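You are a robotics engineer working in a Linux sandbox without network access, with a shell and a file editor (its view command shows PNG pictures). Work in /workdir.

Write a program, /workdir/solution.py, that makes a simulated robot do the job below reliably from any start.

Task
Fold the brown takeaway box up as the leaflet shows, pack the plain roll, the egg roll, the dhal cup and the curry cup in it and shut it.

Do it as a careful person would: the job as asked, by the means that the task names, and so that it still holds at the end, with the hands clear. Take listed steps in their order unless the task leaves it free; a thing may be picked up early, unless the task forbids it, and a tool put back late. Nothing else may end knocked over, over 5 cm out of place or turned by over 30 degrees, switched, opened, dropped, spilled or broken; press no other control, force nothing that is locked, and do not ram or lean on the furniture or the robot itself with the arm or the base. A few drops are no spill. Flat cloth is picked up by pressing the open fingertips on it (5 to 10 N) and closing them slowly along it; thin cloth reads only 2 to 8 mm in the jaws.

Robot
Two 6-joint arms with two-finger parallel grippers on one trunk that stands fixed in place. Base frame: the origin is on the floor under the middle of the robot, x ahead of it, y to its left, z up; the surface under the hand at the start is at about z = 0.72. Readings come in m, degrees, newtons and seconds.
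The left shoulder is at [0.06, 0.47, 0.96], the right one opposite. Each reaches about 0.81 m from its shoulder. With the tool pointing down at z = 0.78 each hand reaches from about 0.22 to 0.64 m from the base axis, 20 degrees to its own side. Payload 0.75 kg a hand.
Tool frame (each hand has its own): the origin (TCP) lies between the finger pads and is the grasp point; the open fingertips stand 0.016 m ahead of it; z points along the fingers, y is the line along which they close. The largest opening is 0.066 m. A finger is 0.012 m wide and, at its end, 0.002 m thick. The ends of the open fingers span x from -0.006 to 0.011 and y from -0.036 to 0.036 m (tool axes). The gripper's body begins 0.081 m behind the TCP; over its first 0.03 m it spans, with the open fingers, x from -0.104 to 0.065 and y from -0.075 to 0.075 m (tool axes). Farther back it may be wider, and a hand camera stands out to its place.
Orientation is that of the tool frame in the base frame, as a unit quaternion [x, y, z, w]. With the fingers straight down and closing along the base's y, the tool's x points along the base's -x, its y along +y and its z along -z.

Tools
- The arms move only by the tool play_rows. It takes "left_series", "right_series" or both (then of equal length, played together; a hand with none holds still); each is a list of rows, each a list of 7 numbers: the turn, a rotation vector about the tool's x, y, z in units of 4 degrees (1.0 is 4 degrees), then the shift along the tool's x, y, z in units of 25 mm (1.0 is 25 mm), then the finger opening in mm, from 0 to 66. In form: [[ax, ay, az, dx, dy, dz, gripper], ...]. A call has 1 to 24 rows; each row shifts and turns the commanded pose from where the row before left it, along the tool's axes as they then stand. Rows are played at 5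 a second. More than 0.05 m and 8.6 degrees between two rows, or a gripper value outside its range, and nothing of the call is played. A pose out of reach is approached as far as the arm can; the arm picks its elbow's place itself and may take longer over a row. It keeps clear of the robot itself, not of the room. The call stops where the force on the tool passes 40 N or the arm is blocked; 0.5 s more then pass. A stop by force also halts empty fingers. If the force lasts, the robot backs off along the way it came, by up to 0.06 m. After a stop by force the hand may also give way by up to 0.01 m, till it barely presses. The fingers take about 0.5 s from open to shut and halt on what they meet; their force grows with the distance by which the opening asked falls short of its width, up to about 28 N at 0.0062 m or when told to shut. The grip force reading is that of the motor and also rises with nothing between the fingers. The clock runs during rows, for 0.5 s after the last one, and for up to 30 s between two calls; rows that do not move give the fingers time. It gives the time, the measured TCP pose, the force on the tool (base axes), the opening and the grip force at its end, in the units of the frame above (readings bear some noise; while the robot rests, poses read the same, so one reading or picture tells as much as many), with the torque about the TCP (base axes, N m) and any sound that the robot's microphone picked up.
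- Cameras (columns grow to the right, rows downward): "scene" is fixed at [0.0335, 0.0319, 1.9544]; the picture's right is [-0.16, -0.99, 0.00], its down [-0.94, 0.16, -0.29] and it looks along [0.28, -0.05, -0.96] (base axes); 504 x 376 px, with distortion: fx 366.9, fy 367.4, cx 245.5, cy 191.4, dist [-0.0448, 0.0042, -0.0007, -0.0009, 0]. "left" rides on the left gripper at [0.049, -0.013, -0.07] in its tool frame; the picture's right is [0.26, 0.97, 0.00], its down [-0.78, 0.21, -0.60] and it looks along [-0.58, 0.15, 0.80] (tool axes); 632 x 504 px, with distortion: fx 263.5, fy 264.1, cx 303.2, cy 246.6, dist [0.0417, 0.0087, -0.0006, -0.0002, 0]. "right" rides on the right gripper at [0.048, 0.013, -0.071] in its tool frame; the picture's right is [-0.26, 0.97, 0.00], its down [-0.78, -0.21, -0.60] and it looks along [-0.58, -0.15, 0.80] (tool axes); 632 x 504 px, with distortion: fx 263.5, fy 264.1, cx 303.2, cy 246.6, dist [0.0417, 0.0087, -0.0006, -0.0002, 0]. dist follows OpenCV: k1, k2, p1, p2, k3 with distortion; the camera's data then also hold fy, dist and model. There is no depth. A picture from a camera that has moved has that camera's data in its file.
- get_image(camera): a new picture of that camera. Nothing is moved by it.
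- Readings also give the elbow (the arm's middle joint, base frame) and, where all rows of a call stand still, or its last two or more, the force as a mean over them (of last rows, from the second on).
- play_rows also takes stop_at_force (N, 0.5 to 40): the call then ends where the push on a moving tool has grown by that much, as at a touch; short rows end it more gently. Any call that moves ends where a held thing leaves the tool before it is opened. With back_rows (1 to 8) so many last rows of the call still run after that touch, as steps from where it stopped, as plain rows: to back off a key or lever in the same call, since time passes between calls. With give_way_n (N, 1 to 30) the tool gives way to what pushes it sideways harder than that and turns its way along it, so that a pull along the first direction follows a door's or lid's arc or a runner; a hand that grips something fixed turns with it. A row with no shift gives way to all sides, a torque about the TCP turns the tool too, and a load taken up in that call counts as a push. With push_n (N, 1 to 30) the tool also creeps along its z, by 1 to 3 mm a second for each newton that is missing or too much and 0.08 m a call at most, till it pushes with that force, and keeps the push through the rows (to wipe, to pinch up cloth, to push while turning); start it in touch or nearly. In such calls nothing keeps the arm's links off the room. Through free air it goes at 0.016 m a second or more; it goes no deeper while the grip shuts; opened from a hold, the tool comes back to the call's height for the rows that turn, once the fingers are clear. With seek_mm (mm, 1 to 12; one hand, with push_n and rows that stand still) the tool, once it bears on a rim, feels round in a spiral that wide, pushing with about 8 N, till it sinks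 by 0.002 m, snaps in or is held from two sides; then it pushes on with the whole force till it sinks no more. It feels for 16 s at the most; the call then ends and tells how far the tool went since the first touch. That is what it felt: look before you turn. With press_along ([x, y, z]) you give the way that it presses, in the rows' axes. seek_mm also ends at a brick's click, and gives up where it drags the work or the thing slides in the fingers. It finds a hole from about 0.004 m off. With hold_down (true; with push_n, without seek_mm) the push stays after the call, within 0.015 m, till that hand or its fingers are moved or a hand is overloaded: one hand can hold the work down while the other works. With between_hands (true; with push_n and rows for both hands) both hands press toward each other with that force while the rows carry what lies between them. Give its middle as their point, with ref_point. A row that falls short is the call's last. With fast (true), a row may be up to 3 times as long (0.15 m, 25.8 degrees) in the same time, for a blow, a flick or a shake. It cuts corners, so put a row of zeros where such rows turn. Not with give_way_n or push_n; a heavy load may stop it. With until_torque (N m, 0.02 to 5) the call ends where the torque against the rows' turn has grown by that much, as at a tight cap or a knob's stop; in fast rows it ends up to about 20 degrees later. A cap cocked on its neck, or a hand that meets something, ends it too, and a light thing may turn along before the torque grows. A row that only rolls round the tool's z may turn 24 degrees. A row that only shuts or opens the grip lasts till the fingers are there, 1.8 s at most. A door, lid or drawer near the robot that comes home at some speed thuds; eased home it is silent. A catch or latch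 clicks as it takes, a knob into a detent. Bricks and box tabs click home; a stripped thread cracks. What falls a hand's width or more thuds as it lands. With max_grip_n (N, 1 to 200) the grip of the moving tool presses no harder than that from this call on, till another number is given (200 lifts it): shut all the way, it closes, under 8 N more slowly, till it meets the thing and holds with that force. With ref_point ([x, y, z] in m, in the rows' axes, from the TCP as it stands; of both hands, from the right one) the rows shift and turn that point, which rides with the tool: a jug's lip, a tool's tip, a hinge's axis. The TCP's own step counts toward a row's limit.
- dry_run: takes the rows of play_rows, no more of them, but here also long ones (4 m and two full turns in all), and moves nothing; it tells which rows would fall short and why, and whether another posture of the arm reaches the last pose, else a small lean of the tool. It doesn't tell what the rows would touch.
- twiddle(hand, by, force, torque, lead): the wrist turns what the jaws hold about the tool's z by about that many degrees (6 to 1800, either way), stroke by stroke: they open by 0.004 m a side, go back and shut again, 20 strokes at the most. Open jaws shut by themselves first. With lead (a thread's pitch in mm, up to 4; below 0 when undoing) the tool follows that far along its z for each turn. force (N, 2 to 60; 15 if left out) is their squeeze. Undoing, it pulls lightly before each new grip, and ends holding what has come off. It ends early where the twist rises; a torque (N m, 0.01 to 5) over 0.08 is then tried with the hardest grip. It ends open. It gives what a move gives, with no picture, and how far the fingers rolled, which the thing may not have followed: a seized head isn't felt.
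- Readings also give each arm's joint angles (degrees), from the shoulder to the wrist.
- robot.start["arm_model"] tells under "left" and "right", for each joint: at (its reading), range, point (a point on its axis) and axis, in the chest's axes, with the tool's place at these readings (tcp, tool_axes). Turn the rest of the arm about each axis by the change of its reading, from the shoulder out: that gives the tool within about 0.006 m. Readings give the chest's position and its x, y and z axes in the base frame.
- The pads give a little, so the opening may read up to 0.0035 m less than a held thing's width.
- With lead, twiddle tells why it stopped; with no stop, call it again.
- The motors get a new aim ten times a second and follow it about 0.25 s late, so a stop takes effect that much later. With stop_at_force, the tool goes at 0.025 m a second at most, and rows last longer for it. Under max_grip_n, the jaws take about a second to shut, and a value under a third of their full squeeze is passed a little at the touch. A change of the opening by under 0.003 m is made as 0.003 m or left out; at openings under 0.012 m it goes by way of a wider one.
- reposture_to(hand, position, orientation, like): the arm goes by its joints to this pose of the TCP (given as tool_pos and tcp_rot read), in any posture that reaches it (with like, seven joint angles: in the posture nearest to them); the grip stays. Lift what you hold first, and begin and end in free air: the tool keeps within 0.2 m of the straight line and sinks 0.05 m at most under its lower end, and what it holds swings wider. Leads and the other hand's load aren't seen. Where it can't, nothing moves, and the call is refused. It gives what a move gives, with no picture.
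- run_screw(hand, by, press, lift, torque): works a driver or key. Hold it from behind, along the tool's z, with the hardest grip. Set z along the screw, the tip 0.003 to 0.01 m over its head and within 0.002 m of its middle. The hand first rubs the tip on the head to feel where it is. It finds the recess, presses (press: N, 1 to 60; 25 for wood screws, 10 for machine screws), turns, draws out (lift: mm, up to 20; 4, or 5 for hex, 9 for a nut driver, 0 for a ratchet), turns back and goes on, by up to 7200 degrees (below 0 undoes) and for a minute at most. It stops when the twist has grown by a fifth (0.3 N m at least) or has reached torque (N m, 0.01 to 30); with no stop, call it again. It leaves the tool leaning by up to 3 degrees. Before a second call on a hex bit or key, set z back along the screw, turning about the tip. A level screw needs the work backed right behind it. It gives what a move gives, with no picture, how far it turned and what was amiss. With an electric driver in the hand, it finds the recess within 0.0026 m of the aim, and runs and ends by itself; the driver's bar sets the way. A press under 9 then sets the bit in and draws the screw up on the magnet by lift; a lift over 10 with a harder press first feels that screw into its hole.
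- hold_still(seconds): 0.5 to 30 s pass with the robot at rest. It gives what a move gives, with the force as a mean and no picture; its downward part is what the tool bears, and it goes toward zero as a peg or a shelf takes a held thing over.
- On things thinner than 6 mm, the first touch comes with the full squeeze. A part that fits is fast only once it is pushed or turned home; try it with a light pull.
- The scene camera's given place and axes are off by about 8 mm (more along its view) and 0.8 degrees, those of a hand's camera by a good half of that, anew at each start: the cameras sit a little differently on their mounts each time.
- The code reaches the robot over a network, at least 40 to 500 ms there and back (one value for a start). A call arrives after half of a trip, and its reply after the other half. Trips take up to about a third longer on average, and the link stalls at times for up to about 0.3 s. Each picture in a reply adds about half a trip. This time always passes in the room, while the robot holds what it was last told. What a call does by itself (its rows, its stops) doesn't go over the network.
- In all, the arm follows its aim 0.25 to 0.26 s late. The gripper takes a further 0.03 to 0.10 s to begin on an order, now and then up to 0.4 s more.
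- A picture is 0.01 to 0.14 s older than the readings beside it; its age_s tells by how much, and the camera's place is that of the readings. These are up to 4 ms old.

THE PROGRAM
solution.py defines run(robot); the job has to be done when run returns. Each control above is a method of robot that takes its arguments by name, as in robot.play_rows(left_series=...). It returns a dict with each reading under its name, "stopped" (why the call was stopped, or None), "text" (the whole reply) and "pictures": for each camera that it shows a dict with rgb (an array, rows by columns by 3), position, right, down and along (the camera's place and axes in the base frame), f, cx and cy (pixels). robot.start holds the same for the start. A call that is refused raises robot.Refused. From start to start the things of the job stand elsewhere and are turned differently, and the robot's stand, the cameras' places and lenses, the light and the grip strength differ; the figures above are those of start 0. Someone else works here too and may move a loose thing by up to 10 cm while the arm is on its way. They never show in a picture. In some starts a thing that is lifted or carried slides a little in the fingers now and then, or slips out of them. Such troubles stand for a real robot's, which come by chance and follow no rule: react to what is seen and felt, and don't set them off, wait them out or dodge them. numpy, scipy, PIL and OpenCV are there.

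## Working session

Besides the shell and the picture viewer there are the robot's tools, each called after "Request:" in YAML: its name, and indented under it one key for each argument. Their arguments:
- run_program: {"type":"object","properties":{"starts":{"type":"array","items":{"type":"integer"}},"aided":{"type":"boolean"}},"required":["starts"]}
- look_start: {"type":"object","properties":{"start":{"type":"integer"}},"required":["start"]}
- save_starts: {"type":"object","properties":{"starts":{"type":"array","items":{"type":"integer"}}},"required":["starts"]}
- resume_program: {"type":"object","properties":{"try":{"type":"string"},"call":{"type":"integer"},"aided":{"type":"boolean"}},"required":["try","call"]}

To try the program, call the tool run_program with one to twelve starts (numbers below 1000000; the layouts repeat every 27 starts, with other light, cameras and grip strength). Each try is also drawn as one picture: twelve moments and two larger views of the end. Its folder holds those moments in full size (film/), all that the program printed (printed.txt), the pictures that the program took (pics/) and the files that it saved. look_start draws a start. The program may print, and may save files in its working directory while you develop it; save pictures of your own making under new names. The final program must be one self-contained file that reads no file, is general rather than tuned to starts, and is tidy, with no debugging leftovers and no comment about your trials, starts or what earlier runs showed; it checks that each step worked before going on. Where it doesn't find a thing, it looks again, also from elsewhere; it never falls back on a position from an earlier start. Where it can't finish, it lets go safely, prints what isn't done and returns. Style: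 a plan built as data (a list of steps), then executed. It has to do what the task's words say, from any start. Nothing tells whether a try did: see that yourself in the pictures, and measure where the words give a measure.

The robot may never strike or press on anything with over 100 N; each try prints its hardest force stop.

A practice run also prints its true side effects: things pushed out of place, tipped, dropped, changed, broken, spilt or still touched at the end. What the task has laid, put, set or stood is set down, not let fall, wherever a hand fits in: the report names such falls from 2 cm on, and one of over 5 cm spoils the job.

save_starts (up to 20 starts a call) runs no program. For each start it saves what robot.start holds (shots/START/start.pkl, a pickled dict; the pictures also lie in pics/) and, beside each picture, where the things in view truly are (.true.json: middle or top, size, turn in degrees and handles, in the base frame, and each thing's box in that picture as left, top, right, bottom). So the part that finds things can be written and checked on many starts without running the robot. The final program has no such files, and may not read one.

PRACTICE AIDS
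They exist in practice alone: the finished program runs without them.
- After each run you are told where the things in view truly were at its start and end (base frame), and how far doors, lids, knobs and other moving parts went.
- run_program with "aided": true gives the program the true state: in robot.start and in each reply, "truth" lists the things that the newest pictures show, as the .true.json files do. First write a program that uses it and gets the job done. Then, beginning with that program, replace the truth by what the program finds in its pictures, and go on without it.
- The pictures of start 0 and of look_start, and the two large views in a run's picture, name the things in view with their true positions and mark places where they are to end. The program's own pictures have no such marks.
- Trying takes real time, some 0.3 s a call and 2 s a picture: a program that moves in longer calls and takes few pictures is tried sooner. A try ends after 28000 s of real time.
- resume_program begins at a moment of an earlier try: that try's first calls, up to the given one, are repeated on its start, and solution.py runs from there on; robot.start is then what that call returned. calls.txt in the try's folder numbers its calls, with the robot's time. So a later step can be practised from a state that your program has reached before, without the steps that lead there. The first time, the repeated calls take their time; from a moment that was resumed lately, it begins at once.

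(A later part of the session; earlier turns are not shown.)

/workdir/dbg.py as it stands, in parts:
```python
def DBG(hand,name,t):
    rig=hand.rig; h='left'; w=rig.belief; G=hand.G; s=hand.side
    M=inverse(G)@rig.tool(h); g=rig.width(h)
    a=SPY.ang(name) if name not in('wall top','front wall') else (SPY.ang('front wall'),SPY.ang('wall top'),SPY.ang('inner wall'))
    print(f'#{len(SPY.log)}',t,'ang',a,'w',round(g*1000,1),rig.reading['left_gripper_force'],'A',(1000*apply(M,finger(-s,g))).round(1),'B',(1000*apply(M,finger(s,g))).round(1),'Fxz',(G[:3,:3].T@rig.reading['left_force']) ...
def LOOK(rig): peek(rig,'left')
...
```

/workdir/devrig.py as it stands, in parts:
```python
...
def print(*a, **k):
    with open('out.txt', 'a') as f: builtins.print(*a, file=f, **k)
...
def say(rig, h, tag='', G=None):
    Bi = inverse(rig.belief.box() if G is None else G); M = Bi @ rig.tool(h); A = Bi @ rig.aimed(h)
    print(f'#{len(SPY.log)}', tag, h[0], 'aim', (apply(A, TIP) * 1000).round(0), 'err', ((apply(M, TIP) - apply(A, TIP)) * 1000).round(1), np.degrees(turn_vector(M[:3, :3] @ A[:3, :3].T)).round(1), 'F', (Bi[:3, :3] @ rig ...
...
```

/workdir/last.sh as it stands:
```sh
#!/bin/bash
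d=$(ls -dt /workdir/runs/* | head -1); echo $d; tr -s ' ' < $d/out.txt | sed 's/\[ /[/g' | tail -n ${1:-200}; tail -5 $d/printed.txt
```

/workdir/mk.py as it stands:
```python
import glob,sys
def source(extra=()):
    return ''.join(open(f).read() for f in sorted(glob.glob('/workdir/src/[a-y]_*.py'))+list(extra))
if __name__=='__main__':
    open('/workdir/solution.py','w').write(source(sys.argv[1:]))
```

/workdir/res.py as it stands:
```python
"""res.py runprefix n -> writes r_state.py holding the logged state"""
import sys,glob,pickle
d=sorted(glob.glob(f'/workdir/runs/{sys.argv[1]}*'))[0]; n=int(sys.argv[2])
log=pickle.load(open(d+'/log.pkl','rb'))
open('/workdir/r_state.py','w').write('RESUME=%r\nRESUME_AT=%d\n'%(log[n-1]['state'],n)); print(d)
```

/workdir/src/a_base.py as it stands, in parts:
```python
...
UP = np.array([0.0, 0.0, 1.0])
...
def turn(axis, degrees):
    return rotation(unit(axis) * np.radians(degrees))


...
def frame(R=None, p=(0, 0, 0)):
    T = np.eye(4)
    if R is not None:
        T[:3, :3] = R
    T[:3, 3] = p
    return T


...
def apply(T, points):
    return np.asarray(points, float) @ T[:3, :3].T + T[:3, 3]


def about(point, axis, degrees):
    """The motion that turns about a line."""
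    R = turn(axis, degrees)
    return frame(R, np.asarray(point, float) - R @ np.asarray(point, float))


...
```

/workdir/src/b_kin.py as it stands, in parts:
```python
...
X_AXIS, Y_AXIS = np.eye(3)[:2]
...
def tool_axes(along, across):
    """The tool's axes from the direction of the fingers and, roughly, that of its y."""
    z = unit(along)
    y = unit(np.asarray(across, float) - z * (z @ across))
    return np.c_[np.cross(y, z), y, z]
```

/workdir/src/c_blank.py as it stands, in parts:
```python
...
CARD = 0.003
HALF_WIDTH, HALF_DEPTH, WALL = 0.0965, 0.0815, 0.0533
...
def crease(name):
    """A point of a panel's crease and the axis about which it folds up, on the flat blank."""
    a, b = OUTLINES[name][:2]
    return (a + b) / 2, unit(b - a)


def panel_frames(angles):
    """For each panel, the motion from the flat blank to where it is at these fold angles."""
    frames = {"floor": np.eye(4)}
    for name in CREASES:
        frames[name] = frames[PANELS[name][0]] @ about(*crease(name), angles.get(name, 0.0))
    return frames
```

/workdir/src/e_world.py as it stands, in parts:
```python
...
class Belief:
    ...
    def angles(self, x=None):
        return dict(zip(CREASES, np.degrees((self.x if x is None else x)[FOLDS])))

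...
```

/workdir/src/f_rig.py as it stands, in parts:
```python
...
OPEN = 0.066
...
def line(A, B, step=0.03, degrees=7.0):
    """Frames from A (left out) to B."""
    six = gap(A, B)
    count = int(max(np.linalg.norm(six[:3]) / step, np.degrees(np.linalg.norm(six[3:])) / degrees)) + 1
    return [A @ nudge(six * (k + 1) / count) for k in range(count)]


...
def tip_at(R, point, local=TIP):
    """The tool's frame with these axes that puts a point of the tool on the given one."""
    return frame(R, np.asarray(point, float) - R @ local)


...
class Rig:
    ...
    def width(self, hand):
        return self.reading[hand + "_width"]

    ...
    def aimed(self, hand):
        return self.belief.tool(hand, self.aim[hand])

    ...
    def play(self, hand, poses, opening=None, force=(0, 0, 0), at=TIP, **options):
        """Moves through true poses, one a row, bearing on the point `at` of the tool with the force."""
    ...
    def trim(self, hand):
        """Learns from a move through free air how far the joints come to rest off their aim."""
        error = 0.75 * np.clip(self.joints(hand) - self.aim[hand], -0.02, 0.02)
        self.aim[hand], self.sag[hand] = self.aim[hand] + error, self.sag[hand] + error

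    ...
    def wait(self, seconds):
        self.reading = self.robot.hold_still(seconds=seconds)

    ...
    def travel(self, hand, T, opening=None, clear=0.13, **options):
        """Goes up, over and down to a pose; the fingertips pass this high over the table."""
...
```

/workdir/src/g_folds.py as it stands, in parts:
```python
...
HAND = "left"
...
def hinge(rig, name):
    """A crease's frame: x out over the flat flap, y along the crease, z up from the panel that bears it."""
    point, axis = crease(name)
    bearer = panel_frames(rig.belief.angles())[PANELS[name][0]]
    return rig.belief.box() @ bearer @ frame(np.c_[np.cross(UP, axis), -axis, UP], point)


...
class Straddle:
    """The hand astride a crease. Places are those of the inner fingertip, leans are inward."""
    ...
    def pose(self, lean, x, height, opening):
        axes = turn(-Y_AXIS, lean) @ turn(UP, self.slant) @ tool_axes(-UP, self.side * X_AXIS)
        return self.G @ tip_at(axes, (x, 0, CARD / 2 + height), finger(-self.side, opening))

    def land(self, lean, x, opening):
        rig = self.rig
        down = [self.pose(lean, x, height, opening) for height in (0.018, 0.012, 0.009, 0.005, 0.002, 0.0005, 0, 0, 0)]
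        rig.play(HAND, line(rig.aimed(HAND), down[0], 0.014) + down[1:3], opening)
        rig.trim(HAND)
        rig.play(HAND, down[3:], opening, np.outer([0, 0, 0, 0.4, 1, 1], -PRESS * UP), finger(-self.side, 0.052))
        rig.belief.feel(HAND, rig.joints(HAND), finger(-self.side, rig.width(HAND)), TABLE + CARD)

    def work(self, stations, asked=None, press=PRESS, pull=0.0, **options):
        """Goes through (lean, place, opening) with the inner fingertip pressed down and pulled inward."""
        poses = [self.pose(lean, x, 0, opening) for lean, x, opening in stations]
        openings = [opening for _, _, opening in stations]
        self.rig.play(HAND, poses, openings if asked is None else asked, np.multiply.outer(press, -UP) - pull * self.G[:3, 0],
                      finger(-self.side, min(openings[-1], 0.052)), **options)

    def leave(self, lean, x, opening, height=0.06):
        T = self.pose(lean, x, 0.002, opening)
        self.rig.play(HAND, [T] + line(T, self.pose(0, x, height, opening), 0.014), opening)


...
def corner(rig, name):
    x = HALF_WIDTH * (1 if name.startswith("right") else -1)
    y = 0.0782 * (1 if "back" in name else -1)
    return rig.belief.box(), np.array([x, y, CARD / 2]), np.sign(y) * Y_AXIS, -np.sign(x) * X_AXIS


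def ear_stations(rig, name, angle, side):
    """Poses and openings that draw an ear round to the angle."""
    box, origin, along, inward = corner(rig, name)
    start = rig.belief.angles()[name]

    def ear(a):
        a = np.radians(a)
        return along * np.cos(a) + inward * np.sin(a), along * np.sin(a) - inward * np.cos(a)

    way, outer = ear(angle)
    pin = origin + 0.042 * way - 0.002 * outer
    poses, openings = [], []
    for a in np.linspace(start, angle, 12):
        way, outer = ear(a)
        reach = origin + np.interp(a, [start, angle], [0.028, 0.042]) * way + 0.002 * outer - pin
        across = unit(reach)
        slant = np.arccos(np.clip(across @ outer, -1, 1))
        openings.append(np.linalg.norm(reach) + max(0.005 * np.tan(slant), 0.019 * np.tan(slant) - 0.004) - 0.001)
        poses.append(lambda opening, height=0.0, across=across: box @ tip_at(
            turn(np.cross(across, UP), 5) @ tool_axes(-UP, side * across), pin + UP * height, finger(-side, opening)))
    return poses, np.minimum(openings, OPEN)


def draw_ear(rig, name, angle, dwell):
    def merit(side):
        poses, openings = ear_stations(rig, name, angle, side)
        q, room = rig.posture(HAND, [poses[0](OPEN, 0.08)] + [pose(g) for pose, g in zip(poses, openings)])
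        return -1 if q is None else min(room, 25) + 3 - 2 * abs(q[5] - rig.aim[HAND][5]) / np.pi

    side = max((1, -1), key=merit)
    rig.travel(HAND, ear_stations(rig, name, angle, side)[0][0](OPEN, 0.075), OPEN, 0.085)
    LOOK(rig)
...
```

View /workdir/v/a.png

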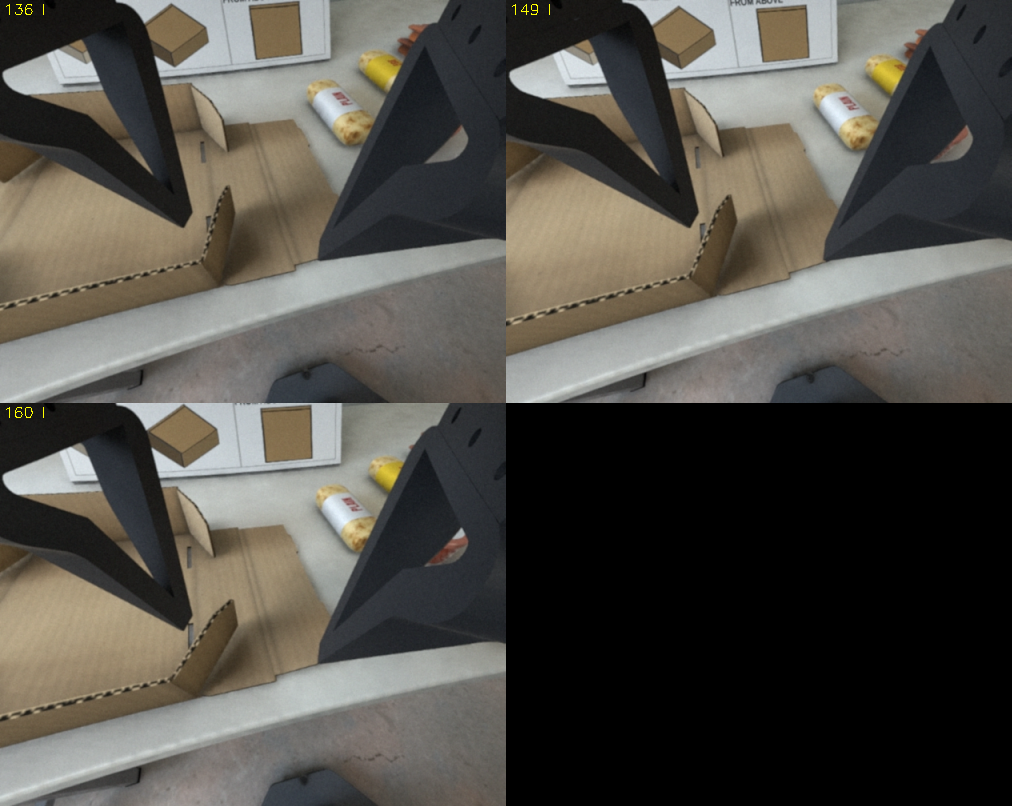

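```bash
cd /workdir && cat > t14.py <<'EOF'
def test(rig):
    name='front wall'; h='left'
    for n in (22,25,28):
        hand=Straddle(rig,hinge(rig,name)@frame(p=Y_AXIS*-0.080),-1,-27)
        rig.travel(h,hand.pose(0,-0.004,0.065,OPEN),OPEN,0.07); LOOK(rig)
        hand=Straddle(rig,hinge(rig,name)@frame(p=Y_AXIS*-0.080),-1,-27)
        hand.land(-2,-0.0055,OPEN); hand.slant=-19.5
        hand.work([(-2,-0.0055,OPEN)]*3); DBG(hand,name,'swung')
        hand.work([(-2.5,-0.0055,0.060)]*5,0.05,28,pull=4,max_grip_n=8); DBG(hand,name,'closed')
        held=rig.width(h); x=0.0557-held
        hand.work([(-2.5,x,held)]*3,held-0.007,30,pull=9,max_grip_n=n); DBG(hand,name,'squeezed')
        hand.work([(t,x,held) for t in (-1,1,3,5,7,10,13,16)],held-0.007,29,pull=9); DBG(hand,name,16)
        t=16
        if rig.reading['left_gripper_force']>8:
            held=rig.width(h); leans=np.linspace(16,52,9)
            hand.work([(t,x,held) for t in leans],held-0.004,np.linspace(28,22,9),pull=6,max_grip_n=16); DBG(hand,name,52)
            rig.wait(8)
            hand.work([(t,x,held) for t in (45,38,31,25,20)],held-0.004,24,pull=6); DBG(hand,name,'back'); t=20
        hand.work([(t,x,OPEN)]*3,pull=4); hand.leave(t,x,OPEN,0.08); LOOK(rig)
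        if rig.belief.angles()[name]>10: break
EOF
python3 res.py 030 134 && python3 mk.py devrig.py r_state.py dbg.py t14.py
```

```text
/workdir/runs/030_start17
```

Request:
resume_program:
  try: "runs/030_start17"
  call: 134
  aided: true

```text
start 17: the program ran to its end; ended at 314 s after 30 calls; force stops 1, the hardest at 40 N; side effects: none; picture: runs/041_start17/film.png
truly, at the start (base frame, m): brown takeaway box middle [0.417, 0.207, 0.721], turned -3.0 degrees; plain roll middle [0.489, -0.044, 0.733], turned -88.0 degrees; brown takeaway box inside top [0.417, 0.209, 0.723], turned -3.0 degrees; egg roll middle [0.553, -0.154, 0.733], turned -91.0 degrees; dhal cup middle [0.33, -0.102, 0.734], turned 67.0 degrees; curry cup middle [0.422, -0.109, 0.734], turned -92.0 degrees; brown takeaway box front wall middle [0.413, 0.099, 0.721], turned to -0.0 degrees (shut 90.0, open 0.0); brown takeaway box wall top middle [0.411, 0.069, 0.721], turned to -0.0 degrees (shut 90.0, open 0.0); brown takeaway box left side middle [0.294, 0.213, 0.721], turned to -0.0 degrees (shut 90.0, open 0.0); brown takeaway box left front ear middle [0.29, 0.105, 0.721], turned to -0.0 degrees (shut 90.0, open 0.0); brown takeaway box inner wall middle [0.41, 0.04, 0.721], turned to -0.0 degrees (shut 90.0, open 0.0); brown takeaway box back wall middle [0.422, 0.316, 0.721], turned to -0.0 degrees (shut 90.0, open 0.0); brown takeaway box right side middle [0.54, 0.202, 0.721], turned to 0.0 degrees (shut 90.0, open 0.0); brown takeaway box right front ear middle [0.536, 0.095, 0.721], turned to -0.0 degrees (shut 90.0, open 0.0); brown takeaway box left back ear middle [0.299, 0.32, 0.721], turned to 0.0 degrees (shut 90.0, open 0.0);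 brown takeaway box right back ear middle [0.545, 0.31, 0.721], turned to 0.0 degrees (shut 90.0, open 0.0)
truly, at the end (base frame, m): brown takeaway box middle [0.423, 0.219, 0.722], turned -3.0 degrees; plain roll middle [0.489, -0.044, 0.733], turned -88.0 degrees; brown takeaway box inside top [0.424, 0.221, 0.723], turned -3.0 degrees; egg roll middle [0.553, -0.154, 0.733], turned -91.0 degrees; dhal cup middle [0.33, -0.102, 0.734], turned 67.0 degrees; curry cup middle [0.422, -0.109, 0.734], turned -92.0 degrees; brown takeaway box left front ear middle [0.345, 0.13, 0.75], turned to 58.6 degrees (shut 90.0, open 0.0); brown takeaway box front wall middle [0.418, 0.111, 0.722], turned to 0.9 degrees (shut 90.0, open 0.0); brown takeaway box wall top middle [0.416, 0.082, 0.722], turned to 0.1 degrees (shut 90.0, open 0.0); brown takeaway box inner wall middle [0.414, 0.052, 0.723], turned to 0.0 degrees (shut 90.0, open 0.0); brown takeaway box left side middle [0.325, 0.225, 0.748], turned to 86.4 degrees (shut 90.0, open 0.0); brown takeaway box right front ear middle [0.489, 0.126, 0.749], turned to 65.7 degrees (shut 90.0, open 0.0); brown takeaway box left back ear middle [0.357, 0.313, 0.75], turned to 65.9 degrees (shut 90.0, open 0.0); brown takeaway box right side middle [0.521, 0.214, 0.748], turned to 88.3 degrees (shut 90.0, open 0.0); brown takeaway box back wall middle [0.429, 0.328, 0.722], turned to -0.0 degrees (shut 90.0, open 0.0); brown takeaway box right back ear middle [0.499, 0.305, 0.749], turned to 66.6 degrees (shut 90.0, open 0.0)
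truly, parts that move: brown takeaway box front wall turns from 90 (shut) to 0 (open) degrees: -0 at the start, -0 to 0.9 on the way, 0.9 at the end; brown takeaway box wall top turns from 90 (shut) to 0 (open) degrees: -0 at the start, -0 to 0.1 on the way, 0.1 at the end; brown takeaway box left side turns from 90 (shut) to 0 (open) degrees: -0 at the start, -0 to 87.5 on the way, 86.4 at the end; brown takeaway box left front ear turns from 90 (shut) to 0 (open) degrees: -0 at the start, -0 to 71.2 on the way, 58.6 at the end; brown takeaway box inner wall turns from 90 (shut) to 0 (open) degrees: -0 at the start, -0 to -0 on the way, 0 at the end; brown takeaway box back wall turns from 90 (shut) to 0 (open) degrees: -0 at the start, -0 to -0 on the way, -0 at the end; brown takeaway box right side turns from 90 (shut) to 0 (open) degrees: 0 at the start, 0 to 88.3 on the way, 88.3 at the end; brown takeaway box right front ear turns from 90 (shut) to 0 (open) degrees: -0 at the start, -0 to 65.8 on the way, 65.7 at the end
```

```bash
cd /workdir && ./last.sh
```

```text
/workdir/runs/041_start17
#136 look left m 0.90 [0.416 0.2015] -2.5 | TRUE LBE=66 LFE=71 LS=88 RBE=67 RFE=66 RS=88 box=417,204,-2
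#139 swung ang (0.0, 0.1, 0.0) w 66.0 0.1 A [-5.5 1.2 3.1] B [56.8 -20.6 0.8] Fxz [-5. 27.]
#140 closed ang (0.1, 0.1, 0.0) w 60.5 7.1 A [-5.6 1.8 3.3] B [51.5 -17.9 0.8] Fxz [2. 30.]
#141 squeezed ang (-0.0, 0.1, 0.0) w 60.0 22.4 A [-5.4 1.8 3.2] B [51.3 -17.8 0.8] Fxz [3. 30.]
#142 16 ang (0.2, 0.1, 0.0) w 52.4 0.2 A [-8.3 -0.6 4. ] B [39.2 -19. 16.5] Fxz [10. 21.]
#145 look left m 0.92 [0.4198 0.2063] -3.0 | TRUE LFE=69 box=420,209,-3
#147 look left m 0.87 [0.4208 0.2066] -3.2 | TRUE box=420,209,-3
#150 swung ang (0.1, 0.1, 0.0) w 65.8 1.1 A [-5.4 0.4 3. ] B [56.6 -21.3 1.3] Fxz [-5. 27.]
#151 closed ang (-0.0, 0.1, 0.0) w 60.5 6.6 A [-5.2 0.5 3.3] B [51.9 -19.3 1.2] Fxz [2. 27.]
#152 squeezed ang (-0.0, 0.1, 0.0) w 60.3 22.2 A [-5. 0.9 3.7] B [51.9 -18.8 1.5] Fxz [5. 32.]
#153 16 ang (0.0, 0.1, 0.0) w 52.0 0.0 A [-9. -1.9 3.8] B [38.1 -19.9 16.3] Fxz [10. 18.]
#156 look left m 0.92 [0.4217 0.2123] -3.2 | TRUE LFE=67 box=421,214,-3
#158 look left m 0.90 [0.4211 0.2124] -3.3 | TRUE box=421,214,-3
#161 swung ang (0.0, 0.1, 0.0) w 66.0 0.4 A [-4.5 1.3 3.3] B [57.7 -20.7 1.5] Fxz [-4. 27.]
#162 closed ang (0.0, 0.1, 0.0) w 59.8 8.9 A [-4.5 1.2 3.4] B [52. -18.4 1.5] Fxz [2. 28.]
#163 squeezed ang (-0.0, 0.1, 0.0) w 59.6 22.1 A [-4.2 1. 3.5] B [52. -18.6 1.5] Fxz [6. 30.]
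 >> #164 stopped in row 3 (left hand): the force on the tool passed its limit at 40 N (the readings are from after the stop); the commanded pose is now the measured one []
Traceback (most recent call last):
 File "solution.py", line 905, in run
 try: test(rig)
 ~~~~^^^^^
 File "solution.py", line 956, in test
 hand.work([(t,x,held) for t in (-1,1,3,5,7,10,13,16)],held-0.007,29,pull=9); DBG(hand,name,16)
 ~~~~~~~~~^^^^^^^^^^^^^^^^^^^^^^^^^^^^^^^^^^^^^^^^^^^^^^^^^^^^^^^^^^^^^^^^^^
 File "solution.py", line 707, in work
 self.rig.play(HAND, poses, openings if asked is None else asked, np.multiply.outer(press, -UP) - pull * self.G[:3, 0],
 ~~~~~~~~~~~~~^^^^^^^^^^^^^^^^^^^^^^^^^^^^^^^^^^^^^^^^^^^^^^^^^^^^^^^^^^^^^^^^^^^^^^^^^^^^^^^^^^^^^^^^^^^^^^^^^^^^^^^^^
 File "solution.py", line 560, in play
 self.follow(hand, path, opening, wrenches, **options)
 ~~~~~~~~~~~^^^^^^^^^^^^^^^^^^^^^^^^^^^^^^^^^^^^^^^^^^
 File "solution.py", line 587, in follow
 raise Stopped(f"the {hand} hand was stopped: {why}")
<run_path>.Stopped: the left hand was stopped: stopped in row 3 (left hand): the force on the tool passed its limit at 40 N (the readings are from after the stop); the commanded pose is now the measured one
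```

```bash
cd /workdir && cat /tmp/ls.py; python3 /tmp/ls.py
```

```text
import sys; sys.path.insert(0,'/workdir')
from dev import *
for i in range(27):
    t=truth(i); b=t['brown takeaway box']
    f=lambda n:'(%.2f %.2f%s)'%(*t[n]['centre'][:2],' %4d'%t[n]['yaw'] if 'roll' in n else '') if n in t else '?'
    print(i,'%.2f %.2f %3d'%(*b['centre'][:2],b['yaw']),*[f(n) for n in('plain roll','egg roll','dhal cup','curry cup')])
0 0.37 0.31   9 (0.62 0.07    6) (0.47 -0.03  -77) (0.46 0.05) (0.32 0.03)
1 0.39 0.24  34 (0.45 -0.04  -96) (0.57 -0.15  -89) (0.32 -0.04) (0.28 -0.13)
2 0.42 0.29 -15 (0.53 0.01  -86) (0.53 -0.09  -77) (0.39 -0.04) (0.30 -0.01)
3 0.39 0.30 -34 (0.52 0.05  -90) (0.51 -0.03  -85) (0.40 0.06) (0.32 0.05)
4 0.43 0.21  36 (0.58 -0.02  -11) (0.47 -0.14  -94) (0.40 -0.04) (0.34 -0.12)
5 0.53 0.33  -7 (0.38 0.04  172) (0.60 0.06 -106) (0.47 0.05) (0.51 -0.03)
6 0.48 0.20  -4 (0.58 -0.04  -97) (0.53 -0.15  -81) (0.33 -0.11) (0.47 -0.06)
7 0.41 0.20  17 (0.56 -0.07  -88) (0.51 -0.14  101) (0.39 -0.07) (0.30 -0.10)
8 0.44 0.22  13 (0.48 -0.01  -80) (0.51 -0.09  -79) (0.30 -0.09) (0.29 -0.01)
9 0.44 0.22   4 (0.57 -0.08  -52) (0.44 -0.05 -177) (0.30 0.04) (0.29 -0.09)
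10 0.48 0.18  -1 (0.59 -0.11 -108) (0.43 -0.12 -167) (0.34 -0.02) (0.35 -0.12)
11 0.50 0.26  13 (0.56 -0.01  -93) (0.42 0.02  -95) (0.30 -0.09) (0.39 -0.08)
12 0.38 0.17 -10 (0.42 -0.06   85) (0.57 -0.11   73) (0.34 -0.15) (0.45 -0.13)
13 0.49 0.26  -5 (0.57 0.01  -95) (0.62 -0.10  -90) (0.41 0.04) (0.46 -0.06)
14 0.38 0.25 -22 (0.51 0.01  -91) (0.43 -0.07   97) (0.32 -0.06) (0.63 -0.08)
15 0.38 0.24  11 (0.54 0.01 -106) (0.45 -0.10  -84) (0.33 -0.03) (0.43 -0.03)
16 0.47 0.19  18 (0.53 -0.05 -111) (0.58 -0.14  -90) (0.36 -0.05) (0.35 -0.15)
17 0.42 0.21  -3 (0.49 -0.04  -88) (0.55 -0.15  -91) (0.33 -0.10) (0.42 -0.11)
18 0.47 0.27  16 (0.50 0.01  -98) (0.55 -0.07  -79) (0.32 -0.09) (0.35 0.04)
19 0.44 0.34  10 (0.42 0.05  -93) (0.60 0.06  -90) (0.30 -0.01) (0.29 0.09)
20 0.40 0.23  22 (0.48 0.01  -90) (0.53 -0.08  -97) (0.42 -0.10) (0.32 -0.02)
21 0.40 0.28  -1 (0.56 0.04   78) (0.57 -0.03  -89) (0.28 0.04) (0.39 -0.03)
22 0.41 0.18   3 (0.54 -0.07  -95) (0.55 -0.13  -87) (0.38 -0.05) (0.44 -0.14)
23 0.49 0.26  -9 (0.58 0.01   86) (0.59 -0.08  -81) (0.34 -0.07) (0.46 -0.06)
24 0.44 0.31 -18 (0.58 0.12  -89) (0.54 0.03 -108) (0.33 0.01) (0.40 0.03)
25 0.46 0.15  15 (0.56 -0.05  -90) (0.48 -0.16  -92) (0.36 -0.06) (0.35 -0.15)
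26 0.44 0.21  -5 (0.56 -0.06  -84) (0.57 -0.14  -74) (0.29 -0.09) (0.39 -0.09)
```

```bash
cd /workdir && python3 - <<'EOF'
import cv2,numpy as np
ims=[]
for i in (25,12,10,22,16,6,7,4,13):
    im=cv2.imread(f'shots/{i}/pics/000_scene.png')[40:310,0:330].copy(); cv2.putText(im,str(i),(3,14),0,0.5,(0,255,255),1); ims.append(im)
cv2.imwrite('v/a.png',np.vstack([np.hstack(ims[k:k+3]) for k in (0,3,6)]))
EOF
```

```text
(no output)
```

View /workdir/v/a.png

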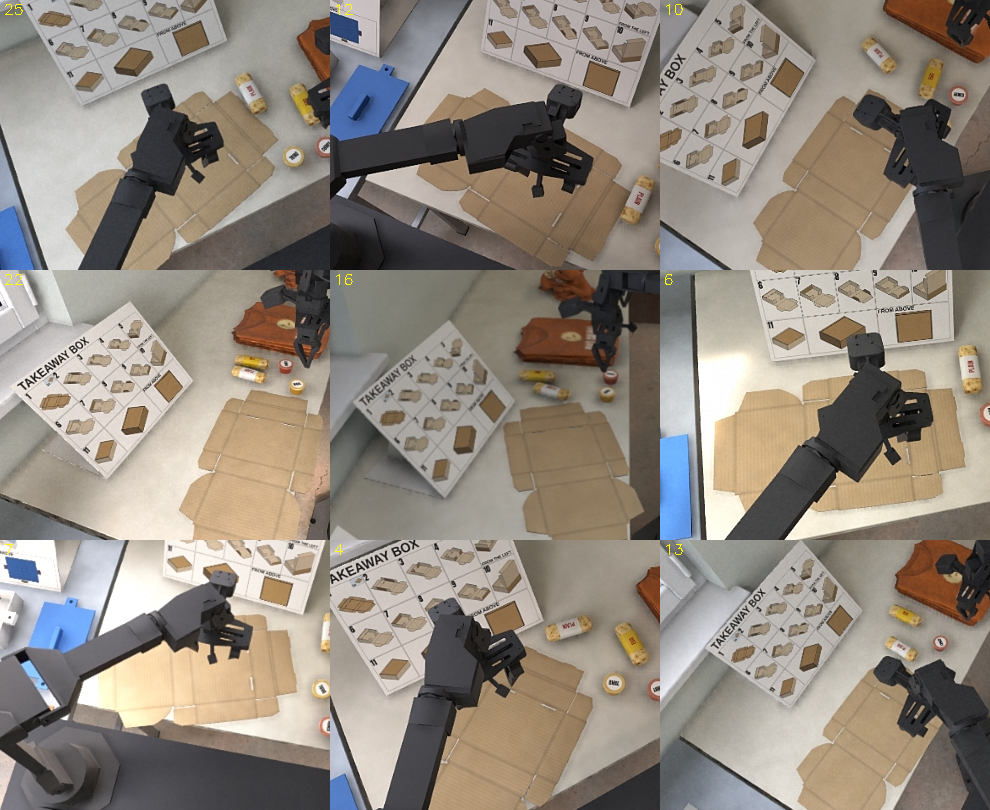

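```bash
cd /workdir && tr -s ' ' < runs/030_start17/out.txt | sed 's/\[ /[/g' | grep -v "look left" | cut -c1-170 | tail -n 20; python3 - <<'EOF'
import pickle
log=pickle.load(open('/workdir/runs/039_start17/log.pkl','rb'))
for n in range(165,len(log)+1):
    t={x['name'][19:]:x.get('now') for x in log[n-1]['r'].get('truth') or [] if 'now' in x}
    print(n,{k:t.get(k) for k in('front wall','left front ear','right front ear','left side','right side')})
EOF
```

```text
#74 right front ear l aim [61. -101. 2.] err [-1.9 -1.3 2.5] [-0.3 0.4 0.3] F [2. -3. 14.] w 11.5 0.6 RFE=53 RS=92 box=411,210,-2
#75 held l aim [61. -101. 2.] err [-3.1 0.9 2. ] [-0. 0.7 0.1] F [-2. 0. 13.] w 3.5 11.8 RFE=62 box=412,208,-2
#82 right front ear l aim [60. -57. 2.] err [-3.2 -2.3 2.9] [-0.2 0.8 0. ] F [-7. 4. 19.] w 11.5 0.1 RFE=113 RS=88 box=411,208,-1
#83 held l aim [60. -57. 2.] err [-2.2 0.7 1.5] [0. 1. -0.2] F [-8. 5. 19.] w 2.8 16.7 RFE=122 box=411,207,-1
#90 left front ear l aim [-58. -94. 2.] err [-1. -2.8 2.4] [-0.2 -0.3 -0.4] F [3. -6. 9.] w 12.4 0.0 LFE=60 LS=92 box=412,211,0
#91 held l aim [-58. -94. 2.] err [0.1 -0.4 2.1] [-0.2 -0.3 0.4] F [2. -5. 8.] w 3.0 14.8 LFE=69 box=412,211,0
#98 left front ear l aim [-62. -54. 2.] err [0.1 4.8 1.7] [0.5 -0.1 -0.2] F [-0. 2. 13.] w 2.5 23.5 LFE=123 LS=91 box=413,218,-1
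#99 held l aim [-62. -54. 2.] err [0.3 5. 1.7] [0.5 -0.1 -0.1] F [1. 2. 11.] w 2.5 14.0 box=413,218,-1
#106 right back ear l aim [61. 101. 2.] err [-0.4 3.7 2.6] [0.1 0.6 0.7] F [-8. 5. 23.] w 9.9 0.0 RBE=50 RS=90 box=416,215,-1
#107 held l aim [61. 101. 2.] err [-1.9 1. 2.1] [-0. 0.9 0.6] F [-8. 5. 21.] w 2.5 13.9 RBE=58 box=417,216,-1
#114 right back ear l aim [59. 59. 2.] err [-0.5 -2.6 2. ] [-0.6 0.8 0.3] F [-5. 0. 18.] w 8.7 0.1 RBE=117 RS=88 box=416,211,-2
#115 held l aim [59. 59. 2.] err [-0. -4.1 1.9] [-0.8 0.5 0.6] F [-5. 1. 19.] w 3.5 10.7 RBE=123 box=415,212,-2
#122 left back ear l aim [-58. 94. 2.] err [0.6 1.5 1.5] [-0.2 0.4 0.2] F [-7. 5. 20.] w 2.3 31.9 LBE=66 LS=92 box=415,210,-2
#123 held l aim [-58. 94. 2.] err [1.1 1.6 1.8] [-0.1 0.4 0. ] F [-6. 5. 21.] w 2.5 14.1 box=415,210,-2
#130 left back ear l aim [-61. 55. 2.] err [3.3 2.8 1.7] [-0.1 -0.3 0.5] F [5. 1. 7.] w 5.7 0.0 LBE=116 box=418,206,-1
#131 held l aim [-61. 55. 2.] err [2. 0.6 1.6] [-0.4 -0.1 -0. ] F [3. -0. 7.] w 2.5 13.6 LBE=122 box=418,207,-2
165 {'front wall': 0.0, 'left front ear': 53.7, 'right front ear': 65.7, 'left side': 84.7, 'right side': 88.3}
166 {'front wall': 0.9, 'left front ear': 47.2, 'right front ear': 65.7, 'left side': 84.7, 'right side': 88.3}
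167 {'front wall': 2.8, 'left front ear': 47.8, 'right front ear': 65.7, 'left side': 84.7, 'right side': 88.3}
168 {'front wall': 5.7, 'left front ear': 48.7, 'right front ear': 65.7, 'left side': 84.7, 'right side': 88.3}
169 {'front wall': 8.7, 'left front ear': 49.6, 'right front ear': 65.7, 'left side': 84.7, 'right side': 88.3}
170 {'front wall': 11.4, 'left front ear': 50.2, 'right front ear': 65.9, 'left side': 83.2, 'right side': 87.3}
171 {'front wall': 16.2, 'left front ear': 51.2, 'right front ear': 66.4, 'left side': 79.5, 'right side': 85.3}
172 {'front wall': 27.0, 'left front ear': 54.9, 'right front ear': 68.4, 'left side': 72.1, 'right side': 81.2}
```

```bash
cd /workdir && python3 - <<'EOF'
s=open('src/g_folds.py').read()
s=s.replace("""    pin = origin + 0.042 * way - 0.002 * outer
""","""    far = np.interp(angle, [130, 150], [0.042, 0.049])
    pin = origin + far * way - 0.002 * outer
""")
s=s.replace("[start, angle], [0.028, 0.042])","[start, angle], [0.028, far])")
s=s.replace("turn(np.cross(across, UP), 5) @","turn(np.cross(across, UP), 2.5) @")
s=s.replace("""        return -1 if q is None else min(room, 25) + 3 - 2 * abs(q[5] - rig.aim[HAND][5]) / np.pi

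    side = max((1, -1), key=merit)
    rig.travel(HAND, ear_stations""","""        last, (box, origin, _, _) = poses[-1](0), corner(rig, name)
        slim = last[:3, 0] @ (last[:3, 3] - apply(box, origin)) < 0
        return -1 if q is None else min(room, 25) + 3 + 30 * slim

    side = max((1, -1), key=merit)
    rig.travel(HAND, ear_stations""")
s+='''

def tilt_box(rig, degrees=38.0):
    """Takes the box by a front ear and tips it forward, so that the table bends the front wall's crease."""
    name = "left front ear"

    def grasp(height):
        ear = rig.belief.box() @ panel_frames(rig.belief.angles())[name]
        axes = tool_axes(ear[:3, 0], ear[:3, 2])
        axes = axes if axes[:, 0] @ ear[:3, 1] > 0 else axes @ turn(UP, 180)
        return tip_at(axes, apply(ear, (-0.1005 - height, -0.0782 - 0.028, 0)))

    rig.travel(HAND, grasp(0.075), 0.03, 0.085)
    LOOK(rig)
    rig.play(HAND, line(rig.aimed(HAND), grasp(0.055), 0.01) + [grasp(height) for height in (0.04, 0.025, 0.015)], 0.03)
    rig.trim(HAND)
    rig.play(HAND, [grasp(0.006)] + [grasp(0.002)] * 5, [0.03] * 2 + [0] * 4, max_grip_n=200); say(rig, HAND, 'grasped')
    box, start = rig.belief.box(), grasp(0.002)
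    pivot, axis = apply(box, (0, -HALF_DEPTH, -CARD / 2)), box[:3, 0]

    def tipped(a):
        return frame(p=box[:3, 1] * 0.12 * np.sin(np.radians(a))) @ about(pivot, axis, a) @ start

    for part in np.array_split(np.arange(0, degrees + 8, 3), 4):
        rig.play(HAND, [tipped(a) for a in part], 0, -8 * UP); say(rig, HAND, part[-1])
    rig.wait(8); LOOK(rig)
    rig.play(HAND, [tipped(a) for a in np.arange(part[-1], -1, -3)] + [start] * 3, [0] * (len(np.arange(part[-1], -1, -3))) + [0.03] * 3); say(rig, HAND, 'back')
    rig.play(HAND, [grasp(height) for height in (0.01, 0.025, 0.045, 0.065, 0.085)], 0.03)
    LOOK(rig)
'''
open('src/g_folds.py','w').write(s)
EOF
cat > t15.py <<'EOF'
def test(rig):
    for n in ('right front ear','left front ear','right back ear','left back ear'):
        LOOK(rig); draw_ear(rig,n,153,8)
    tilt_box(rig)
EOF
python3 mk.py devrig.py r_state.py dbg.py t15.py
```

```text
(no output)
```

Request:
resume_program:
  try: "runs/030_start17"
  call: 134
  aided: true

```text
start 17: the program ran to its end; ended at 393 s after 51 calls; force stops 0; side effects: none; picture: runs/042_start17/film.png
truly, at the start (base frame, m): brown takeaway box middle [0.417, 0.207, 0.721], turned -3.0 degrees; plain roll middle [0.489, -0.044, 0.733], turned -88.0 degrees; brown takeaway box inside top [0.417, 0.209, 0.723], turned -3.0 degrees; egg roll middle [0.553, -0.154, 0.733], turned -91.0 degrees; dhal cup middle [0.33, -0.102, 0.734], turned 67.0 degrees; curry cup middle [0.422, -0.109, 0.734], turned -92.0 degrees; brown takeaway box front wall middle [0.413, 0.099, 0.721], turned to -0.0 degrees (shut 90.0, open 0.0); brown takeaway box wall top middle [0.411, 0.069, 0.721], turned to -0.0 degrees (shut 90.0, open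 0.0); brown takeaway box left side middle [0.294, 0.213, 0.721], turned to -0.0 degrees (shut 90.0, open 0.0); brown takeaway box left front ear middle [0.29, 0.105, 0.721], turned to -0.0 degrees (shut 90.0, open 0.0); brown takeaway box inner wall middle [0.41, 0.04, 0.721], turned to -0.0 degrees (shut 90.0, open 0.0); brown takeaway box back wall middle [0.422, 0.316, 0.721], turned to -0.0 degrees (shut 90.0, open 0.0); brown takeaway box right side middle [0.54, 0.202, 0.721], turned to 0.0 degrees (shut 90.0, open 0.0); brown takeaway box right front ear middle [0.536, 0.095, 0.721], turned to -0.0 degrees (shut 90.0, open 0.0); brown takeaway box left back ear middle [0.299, 0.32, 0.721], turned to 0.0 degrees (shut 90.0, open 0.0); brown takeaway box right back ear middle [0.545, 0.31, 0.721], turned to 0.0 degrees (shut 90.0, open 0.0)
truly, at the end (base frame, m): brown takeaway box middle [0.369, 0.252, 0.722], turned 20.0 degrees; plain roll middle [0.489, -0.044, 0.733], turned -88.0 degrees; brown takeaway box inside top [0.368, 0.254, 0.723], turned 20.0 degrees; egg roll middle [0.553, -0.154, 0.733], turned -91.0 degrees; dhal cup middle [0.33, -0.102, 0.734], turned 67.0 degrees; curry cup middle [0.422, -0.109, 0.734], turned -92.0 degrees; brown takeaway box left front ear middle [0.329, 0.155, 0.751], turned to 90.4 degrees (shut 90.0, open 0.0); brown takeaway box left side middle [0.275, 0.218, 0.748], turned to 84.1 degrees (shut 90.0, open 0.0); brown takeaway box front wall middle [0.405, 0.151, 0.728], turned to 14.0 degrees (shut 90.0, open 0.0); brown takeaway box wall top middle [0.415, 0.124, 0.735], turned to 0.7 degrees (shut 90.0, open 0.0); brown takeaway box inner wall middle [0.425, 0.097, 0.743], turned to 0.3 degrees (shut 90.0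, open 0.0); brown takeaway box left back ear middle [0.275, 0.305, 0.751], turned to 83.7 degrees (shut 90.0, open 0.0); brown takeaway box right front ear middle [0.461, 0.2, 0.75], turned to 85.5 degrees (shut 90.0, open 0.0); brown takeaway box right side middle [0.461, 0.286, 0.748], turned to 85.3 degrees (shut 90.0, open 0.0); brown takeaway box back wall middle [0.332, 0.354, 0.722], turned to 0.0 degrees (shut 90.0, open 0.0); brown takeaway box right back ear middle [0.406, 0.352, 0.75], turned to 83.4 degrees (shut 90.0, open 0.0)
truly, parts that move: brown takeaway box front wall turns from 90 (shut) to 0 (open) degrees: -0 at the start, -0 to 34.4 on the way, 14 at the end; brown takeaway box wall top turns from 90 (shut) to 0 (open) degrees: -0 at the start, -0 to 0.7 on the way, 0.7 at the end; brown takeaway box left side turns from 90 (shut) to 0 (open) degrees: -0 at the start, -0 to 90.3 on the way, 84.1 at the end; brown takeaway box left front ear turns from 90 (shut) to 0 (open) degrees: -0 at the start, -0 to 152.2 on the way, 90.4 at the end; brown takeaway box inner wall turns from 90 (shut) to 0 (open) degrees: -0 at the start, -0 to 0.3 on the way, 0.3 at the end; brown takeaway box back wall turns from 90 (shut) to 0 (open) degrees: -0 at the start, -2 to -0 on the way, 0 at the end; brown takeaway box right side turns from 90 (shut) to 0 (open) degrees: 0 at the start, 0 to 91.9 on the way, 85.3 at the end; brown takeaway box right front ear turns from 90 (shut) to 0 (open) degrees: -0 at the start, -0 to 146.1 on the way, 85.5 at the end
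```

```bash
cd /workdir && ./last.sh | cut -c1-190
```

```text
/workdir/runs/042_start17
#135 look left m 0.90 [0.4152 0.2009] -2.7 | TRUE LBE=66 LFE=71 LS=88 RBE=67 RFE=66 RS=88 box=417,204,-2
#137 look left m 0.99 [0.4163 0.1993] -2.3 | TRUE box=417,204,-2
#139 right front ear l aim [75. -34. 2.] err [-3.2 -3.1 2. ] [-0. 0.6 -0.3] F [-10. 5. 21.] w 13.3 0.0 RFE=140 RS=72 box=419,202,-2
#140 held l aim [75. -34. 2.] err [0. -1.7 2. ] [-0.7 0.9 0.8] F [-5. 1. 20.] w 6.7 20.1 RFE=146 box=419,203,-2
#143 look left m 0.97 [0.422 0.2033] -2.5 | TRUE RFE=86 RS=74 box=422,206,-2
#144 look left m 0.96 [0.4222 0.203 ] -2.5 | TRUE box=422,206,-2
#146 look left m 0.99 [0.423 0.205] -2.3 | TRUE box=422,206,-2
#148 left front ear l aim [-75. -34. 2.] err [1.2 2.6 1.8] [-0.3 -0.1 0.2] F [4. -3. 8.] w 15.0 0.6 LFE=142 LS=78 box=419,209,-2
#149 held l aim [-75. -34. 2.] err [-1.1 2.4 1.8] [0. -0.2 0.1] F [2. 1. 4.] w 2.3 14.4 LFE=152 LS=80 box=420,208,-1
#152 look left m 0.92 [0.4196 0.2045] -2.6 | TRUE LFE=90 LS=78 box=420,207,-2
#153 look left m 0.92 [0.4196 0.2045] -2.7 | TRUE box=420,207,-2
#156 look left m 0.81 [0.4192 0.2036] -2.4 | TRUE box=420,207,-2
#158 right back ear l aim [75. 34. 2.] err [1.1 -2.7 2.3] [-0.5 0. -0.1] F [-3. 3. 17.] w 11.0 0.1 RBE=137 RS=86 box=431,200,-4
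#159 held l aim [75. 34. 2.] err [3.3 -3.6 2.6] [-0.8 -0.2 0.2] F [-1. 0. 17.] w 4.8 13.3 RBE=142 box=430,201,-4
#162 look left m 0.63 [0.4322 0.1971] -5.1 | TRUE RBE=84 box=432,198,-4
#163 look left m 0.59 [0.4328 0.1974] -5.3 | TRUE box=432,198,-4
#166 look left m 0.76 [0.4304 0.1958] -5.1 | TRUE box=432,198,-4
#168 left back ear l aim [-75. 34. 2.] err [2.7 0.4 2.2] [-0.5 -0.4 0.4] F [5. -1. 7.] w 13.6 0.1 LBE=134 LS=86 box=422,194,-3
#169 held l aim [-75. 34. 2.] err [-0.6 -1.1 1.9] [-0.4 -0.1 0.2] F [2. -0. 6.] w 4.4 13.4 LBE=142 box=422,193,-4
#172 look left m 0.77 [0.4179 0.1909] -2.9 | TRUE LBE=84 LS=84 box=419,193,-2
#174 look left m 0.99 [0.4209 0.1914] -2.9 | TRUE box=419,193,-2
#176 grasped l aim [-69. -78. 9.] err [1.6 -0.1 0.8] [-0. -0. 0.3] F [-2. 5. 2.] w 1.8 33.3 box=419,192,-2
#177 9.0 l aim [-69. -61. 9.] err [-0.9 -5.1 1.2] [-0.9 -0. 0.4] F [-2. 2. 9.] w 1.8 32.8 BW=-2 FW=6 LFE=88 box=412,210,1,t6
#178 21.0 l aim [-69. -39. 9.] err [-2.1 -8.8 1.4] [-1.4 -0.2 -0.2] F [-2. 2. 9.] w 2.1 33.5 FW=16 LFE=82 LS=82 box=404,237,6,t16
#179 33.0 l aim [-69. -19. 9.] err [-2.7 -8.9 1.2] [-1.5 -0. -0.1] F [-3. 2. 11.] w 2.1 33.3 FW=25 LFE=72 LS=76 box=387,269,17,t25
#180 45.0 l aim [-69. -2. 8.] err [-2.2 -9. 1.6] [-1.7 -0.1 -0.3] F [-2. 1. 12.] w 2.1 33.1 FW=34 LFE=63 LS=66 box=369,296,29,t34
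#182 look left m 0.00 [0.367 0.296] 29.0 | TRUE box=367,296,29,t34
#183 back l aim [-104. -147. 9.] err [0.8 -0.3 0.9] [-0.2 0.1 0.1] F [0. -6. -4.] w 29.9 0.1 FW=14 LFE=73 LS=85 box=377,230,23
#185 look left m 0.94 [0.3702 0.2505] 19.3 | TRUE LFE=90 box=369,252,20
```

```bash
cd /workdir && python3 - <<'EOF'
s=open('src/g_folds.py').read()
i=s.index('def tilt_box')
s=s[:i]+'''def tilt_box(rig, degrees=76.0, pitch=15.0):
    """Takes the box by a back ear and tips it forward, so that the table bends the front wall's crease."""
    name = "left back ear"

    def grasp(height):
        ear = rig.belief.box() @ panel_frames(rig.belief.angles())[name]
        along = turn(ear[:3, 2], pitch) @ ear[:3, 0]
        axes = tool_axes(along, ear[:3, 2])
        axes = axes if axes[:, 0] @ ear[:3, 1] < 0 else axes @ turn(UP, 180)
        return frame(p=-along * height) @ tip_at(axes, apply(ear, (-0.1015, 0.0782 + 0.038, 0)))

    print('along', grasp(0)[:3, 2], 'x', grasp(0)[:3, 0])
    rig.travel(HAND, grasp(0.075), 0.03, 0.085)
    LOOK(rig)
    rig.play(HAND, line(rig.aimed(HAND), grasp(0.055), 0.01) + [grasp(height) for height in (0.04, 0.025, 0.015)], 0.03)
    rig.trim(HAND)
    rig.play(HAND, [grasp(0.005)] + [grasp(0.0)] * 5, [0.03] * 2 + [0] * 4, max_grip_n=200); say(rig, HAND, 'grasped')
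    box, start = rig.belief.box(), grasp(0.0)
    pivot, axis = apply(box, (0, -HALF_DEPTH, -CARD / 2)), box[:3, 0]

    def tipped(a):
        return about(pivot, axis, a) @ start

    for part in np.array_split(np.arange(0, degrees + 1, 4), 5):
        rig.play(HAND, [tipped(a) for a in part], 0); say(rig, HAND, part[-1])
    rig.wait(10); say(rig, HAND, 'held')
    back = np.arange(part[-1], -1, -4)
    rig.play(HAND, [tipped(a) for a in back] + [start] * 3, [0] * len(back) + [0.03] * 3); say(rig, HAND, 'back')
    rig.play(HAND, [grasp(height) for height in (0.01, 0.025, 0.045, 0.065, 0.085)], 0.03)
    LOOK(rig)
'''
open('src/g_folds.py','w').write(s)
EOF
cat > t15.py <<'EOF'
def test(rig):
    LOOK(rig); tilt_box(rig)
EOF
python3 res.py 042 172; python3 mk.py devrig.py r_state.py dbg.py t15.py; python3 - <<'EOF'
import sys; sys.path.insert(0,'/workdir')
from dev import *
ear=panel_frames({'left side':90,'left back ear':90})['left back ear']; print(ear[:3,:3], turn(ear[:3,2],15)@ear[:3,0], apply(ear,(-0.1015,0.1162,0)))
EOF
```

```text
/workdir/runs/042_start17
[[ 0.  1.  0.]
 [ 0.  0. -1.]
 [-1.  0.  0.]] [ 0.2588  0.     -0.9659] [-0.0585  0.0782  0.005 ]
```

Request:
resume_program:
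  try: "runs/042_start17"
  call: 172
  aided: true

```text
start 17: the program ran to its end; ended at 398 s after 14 calls; force stops 0; side effects: none; picture: runs/043_start17/film.png
truly, at the start (base frame, m): brown takeaway box middle [0.417, 0.207, 0.721], turned -3.0 degrees; plain roll middle [0.489, -0.044, 0.733], turned -88.0 degrees; brown takeaway box inside top [0.417, 0.209, 0.723], turned -3.0 degrees; egg roll middle [0.553, -0.154, 0.733], turned -91.0 degrees; dhal cup middle [0.33, -0.102, 0.734], turned 67.0 degrees; curry cup middle [0.422, -0.109, 0.734], turned -92.0 degrees; brown takeaway box front wall middle [0.413, 0.099, 0.721], turned to -0.0 degrees (shut 90.0, open 0.0); brown takeaway box wall top middle [0.411, 0.069, 0.721], turned to -0.0 degrees (shut 90.0, open 0.0); brown takeaway box left side middle [0.294, 0.213, 0.721], turned to -0.0 degrees (shut 90.0, open 0.0); brown takeaway box left front ear middle [0.29, 0.105, 0.721], turned to -0.0 degrees (shut 90.0, open 0.0); brown takeaway box inner wall middle [0.41, 0.04, 0.721], turned to -0.0 degrees (shut 90.0, open 0.0); brown takeaway box back wall middle [0.422, 0.316, 0.721], turned to -0.0 degrees (shut 90.0, open 0.0); brown takeaway box right side middle [0.54, 0.202, 0.721], turned to 0.0 degrees (shut 90.0, open 0.0); brown takeaway box right front ear middle [0.536, 0.095, 0.721], turned to -0.0 degrees (shut 90.0, open 0.0); brown takeaway box left back ear middle [0.299, 0.32, 0.721], turned to 0.0 degrees (shut 90.0, open 0.0); brown takeaway box right back ear middle [0.545, 0.31, 0.721], turned to 0.0 degrees (shut 90.0, open 0.0)
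truly, at the end (base frame, m): brown takeaway box middle [0.422, 0.196, 0.722], turned -1.0 degrees; plain roll middle [0.489, -0.044, 0.733], turned -88.0 degrees; brown takeaway box inside top [0.422, 0.197, 0.723], turned -1.0 degrees; egg roll middle [0.553, -0.154, 0.733], turned -91.0 degrees; dhal cup middle [0.33, -0.102, 0.734], turned 67.0 degrees; curry cup middle [0.422, -0.109, 0.734], turned -92.0 degrees; brown takeaway box left back ear middle [0.353, 0.278, 0.751], turned to 84.1 degrees (shut 90.0, open 0.0); brown takeaway box left side middle [0.323, 0.197, 0.748], turned to 83.4 degrees (shut 90.0, open 0.0); brown takeaway box back wall middle [0.424, 0.304, 0.722], turned to -0.1 degrees (shut 90.0, open 0.0); brown takeaway box left lid wing middle [0.313, 0.412, 0.722], turned to 0.1 degrees (shut 90.0, open 0.0); brown takeaway box left front ear middle [0.351, 0.118, 0.751], turned to 89.0 degrees (shut 90.0, open 0.0); brown takeaway box right back ear middle [0.493, 0.276, 0.75], turned to 83.5 degrees (shut 90.0, open 0.0); brown takeaway box lid middle [0.426, 0.407, 0.721], turned to 0.0 degrees (shut 90.0, open 0.0); brown takeaway box right side middle [0.521, 0.194, 0.748], turned to 85.3 degrees (shut 90.0, open 0.0); brown takeaway box front wall middle [0.421, 0.093, 0.738], turned to 37.9 degrees (shut 90.0, open 0.0); brown takeaway box wall top middle [0.42, 0.069, 0.756], turned to 1.3 degrees (shut 90.0, open 0.0)
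truly, parts that move: brown takeaway box front wall turns from 90 (shut) to 0 (open) degrees: -0 at the start, -0 to 70.3 on the way, 37.9 at the end; brown takeaway box wall top turns from 90 (shut) to 0 (open) degrees: -0 at the start, -0 to 1.9 on the way, 1.3 at the end; brown takeaway box left side turns from 90 (shut) to 0 (open) degrees: -0 at the start, -0 to 90.3 on the way, 83.4 at the end; brown takeaway box left front ear turns from 90 (shut) to 0 (open) degrees: -0 at the start, -0 to 152.2 on the way, 89 at the end; brown takeaway box inner wall turns from 90 (shut) to 0 (open) degrees: -0 at the start, -0 to -0 on the way, 0 at the end; brown takeaway box back wall turns from 90 (shut) to 0 (open) degrees: -0 at the start, -2 to 0.3 on the way, -0.1 at the end; brown takeaway box right side turns from 90 (shut) to 0 (open) degrees: 0 at the start, 0 to 91.9 on the way, 85.3 at the end; brown takeaway box right front ear turns from 90 (shut) to 0 (open) degrees: -0 at the start, -0 to 146.1 on the way, 85.2 at the end
```

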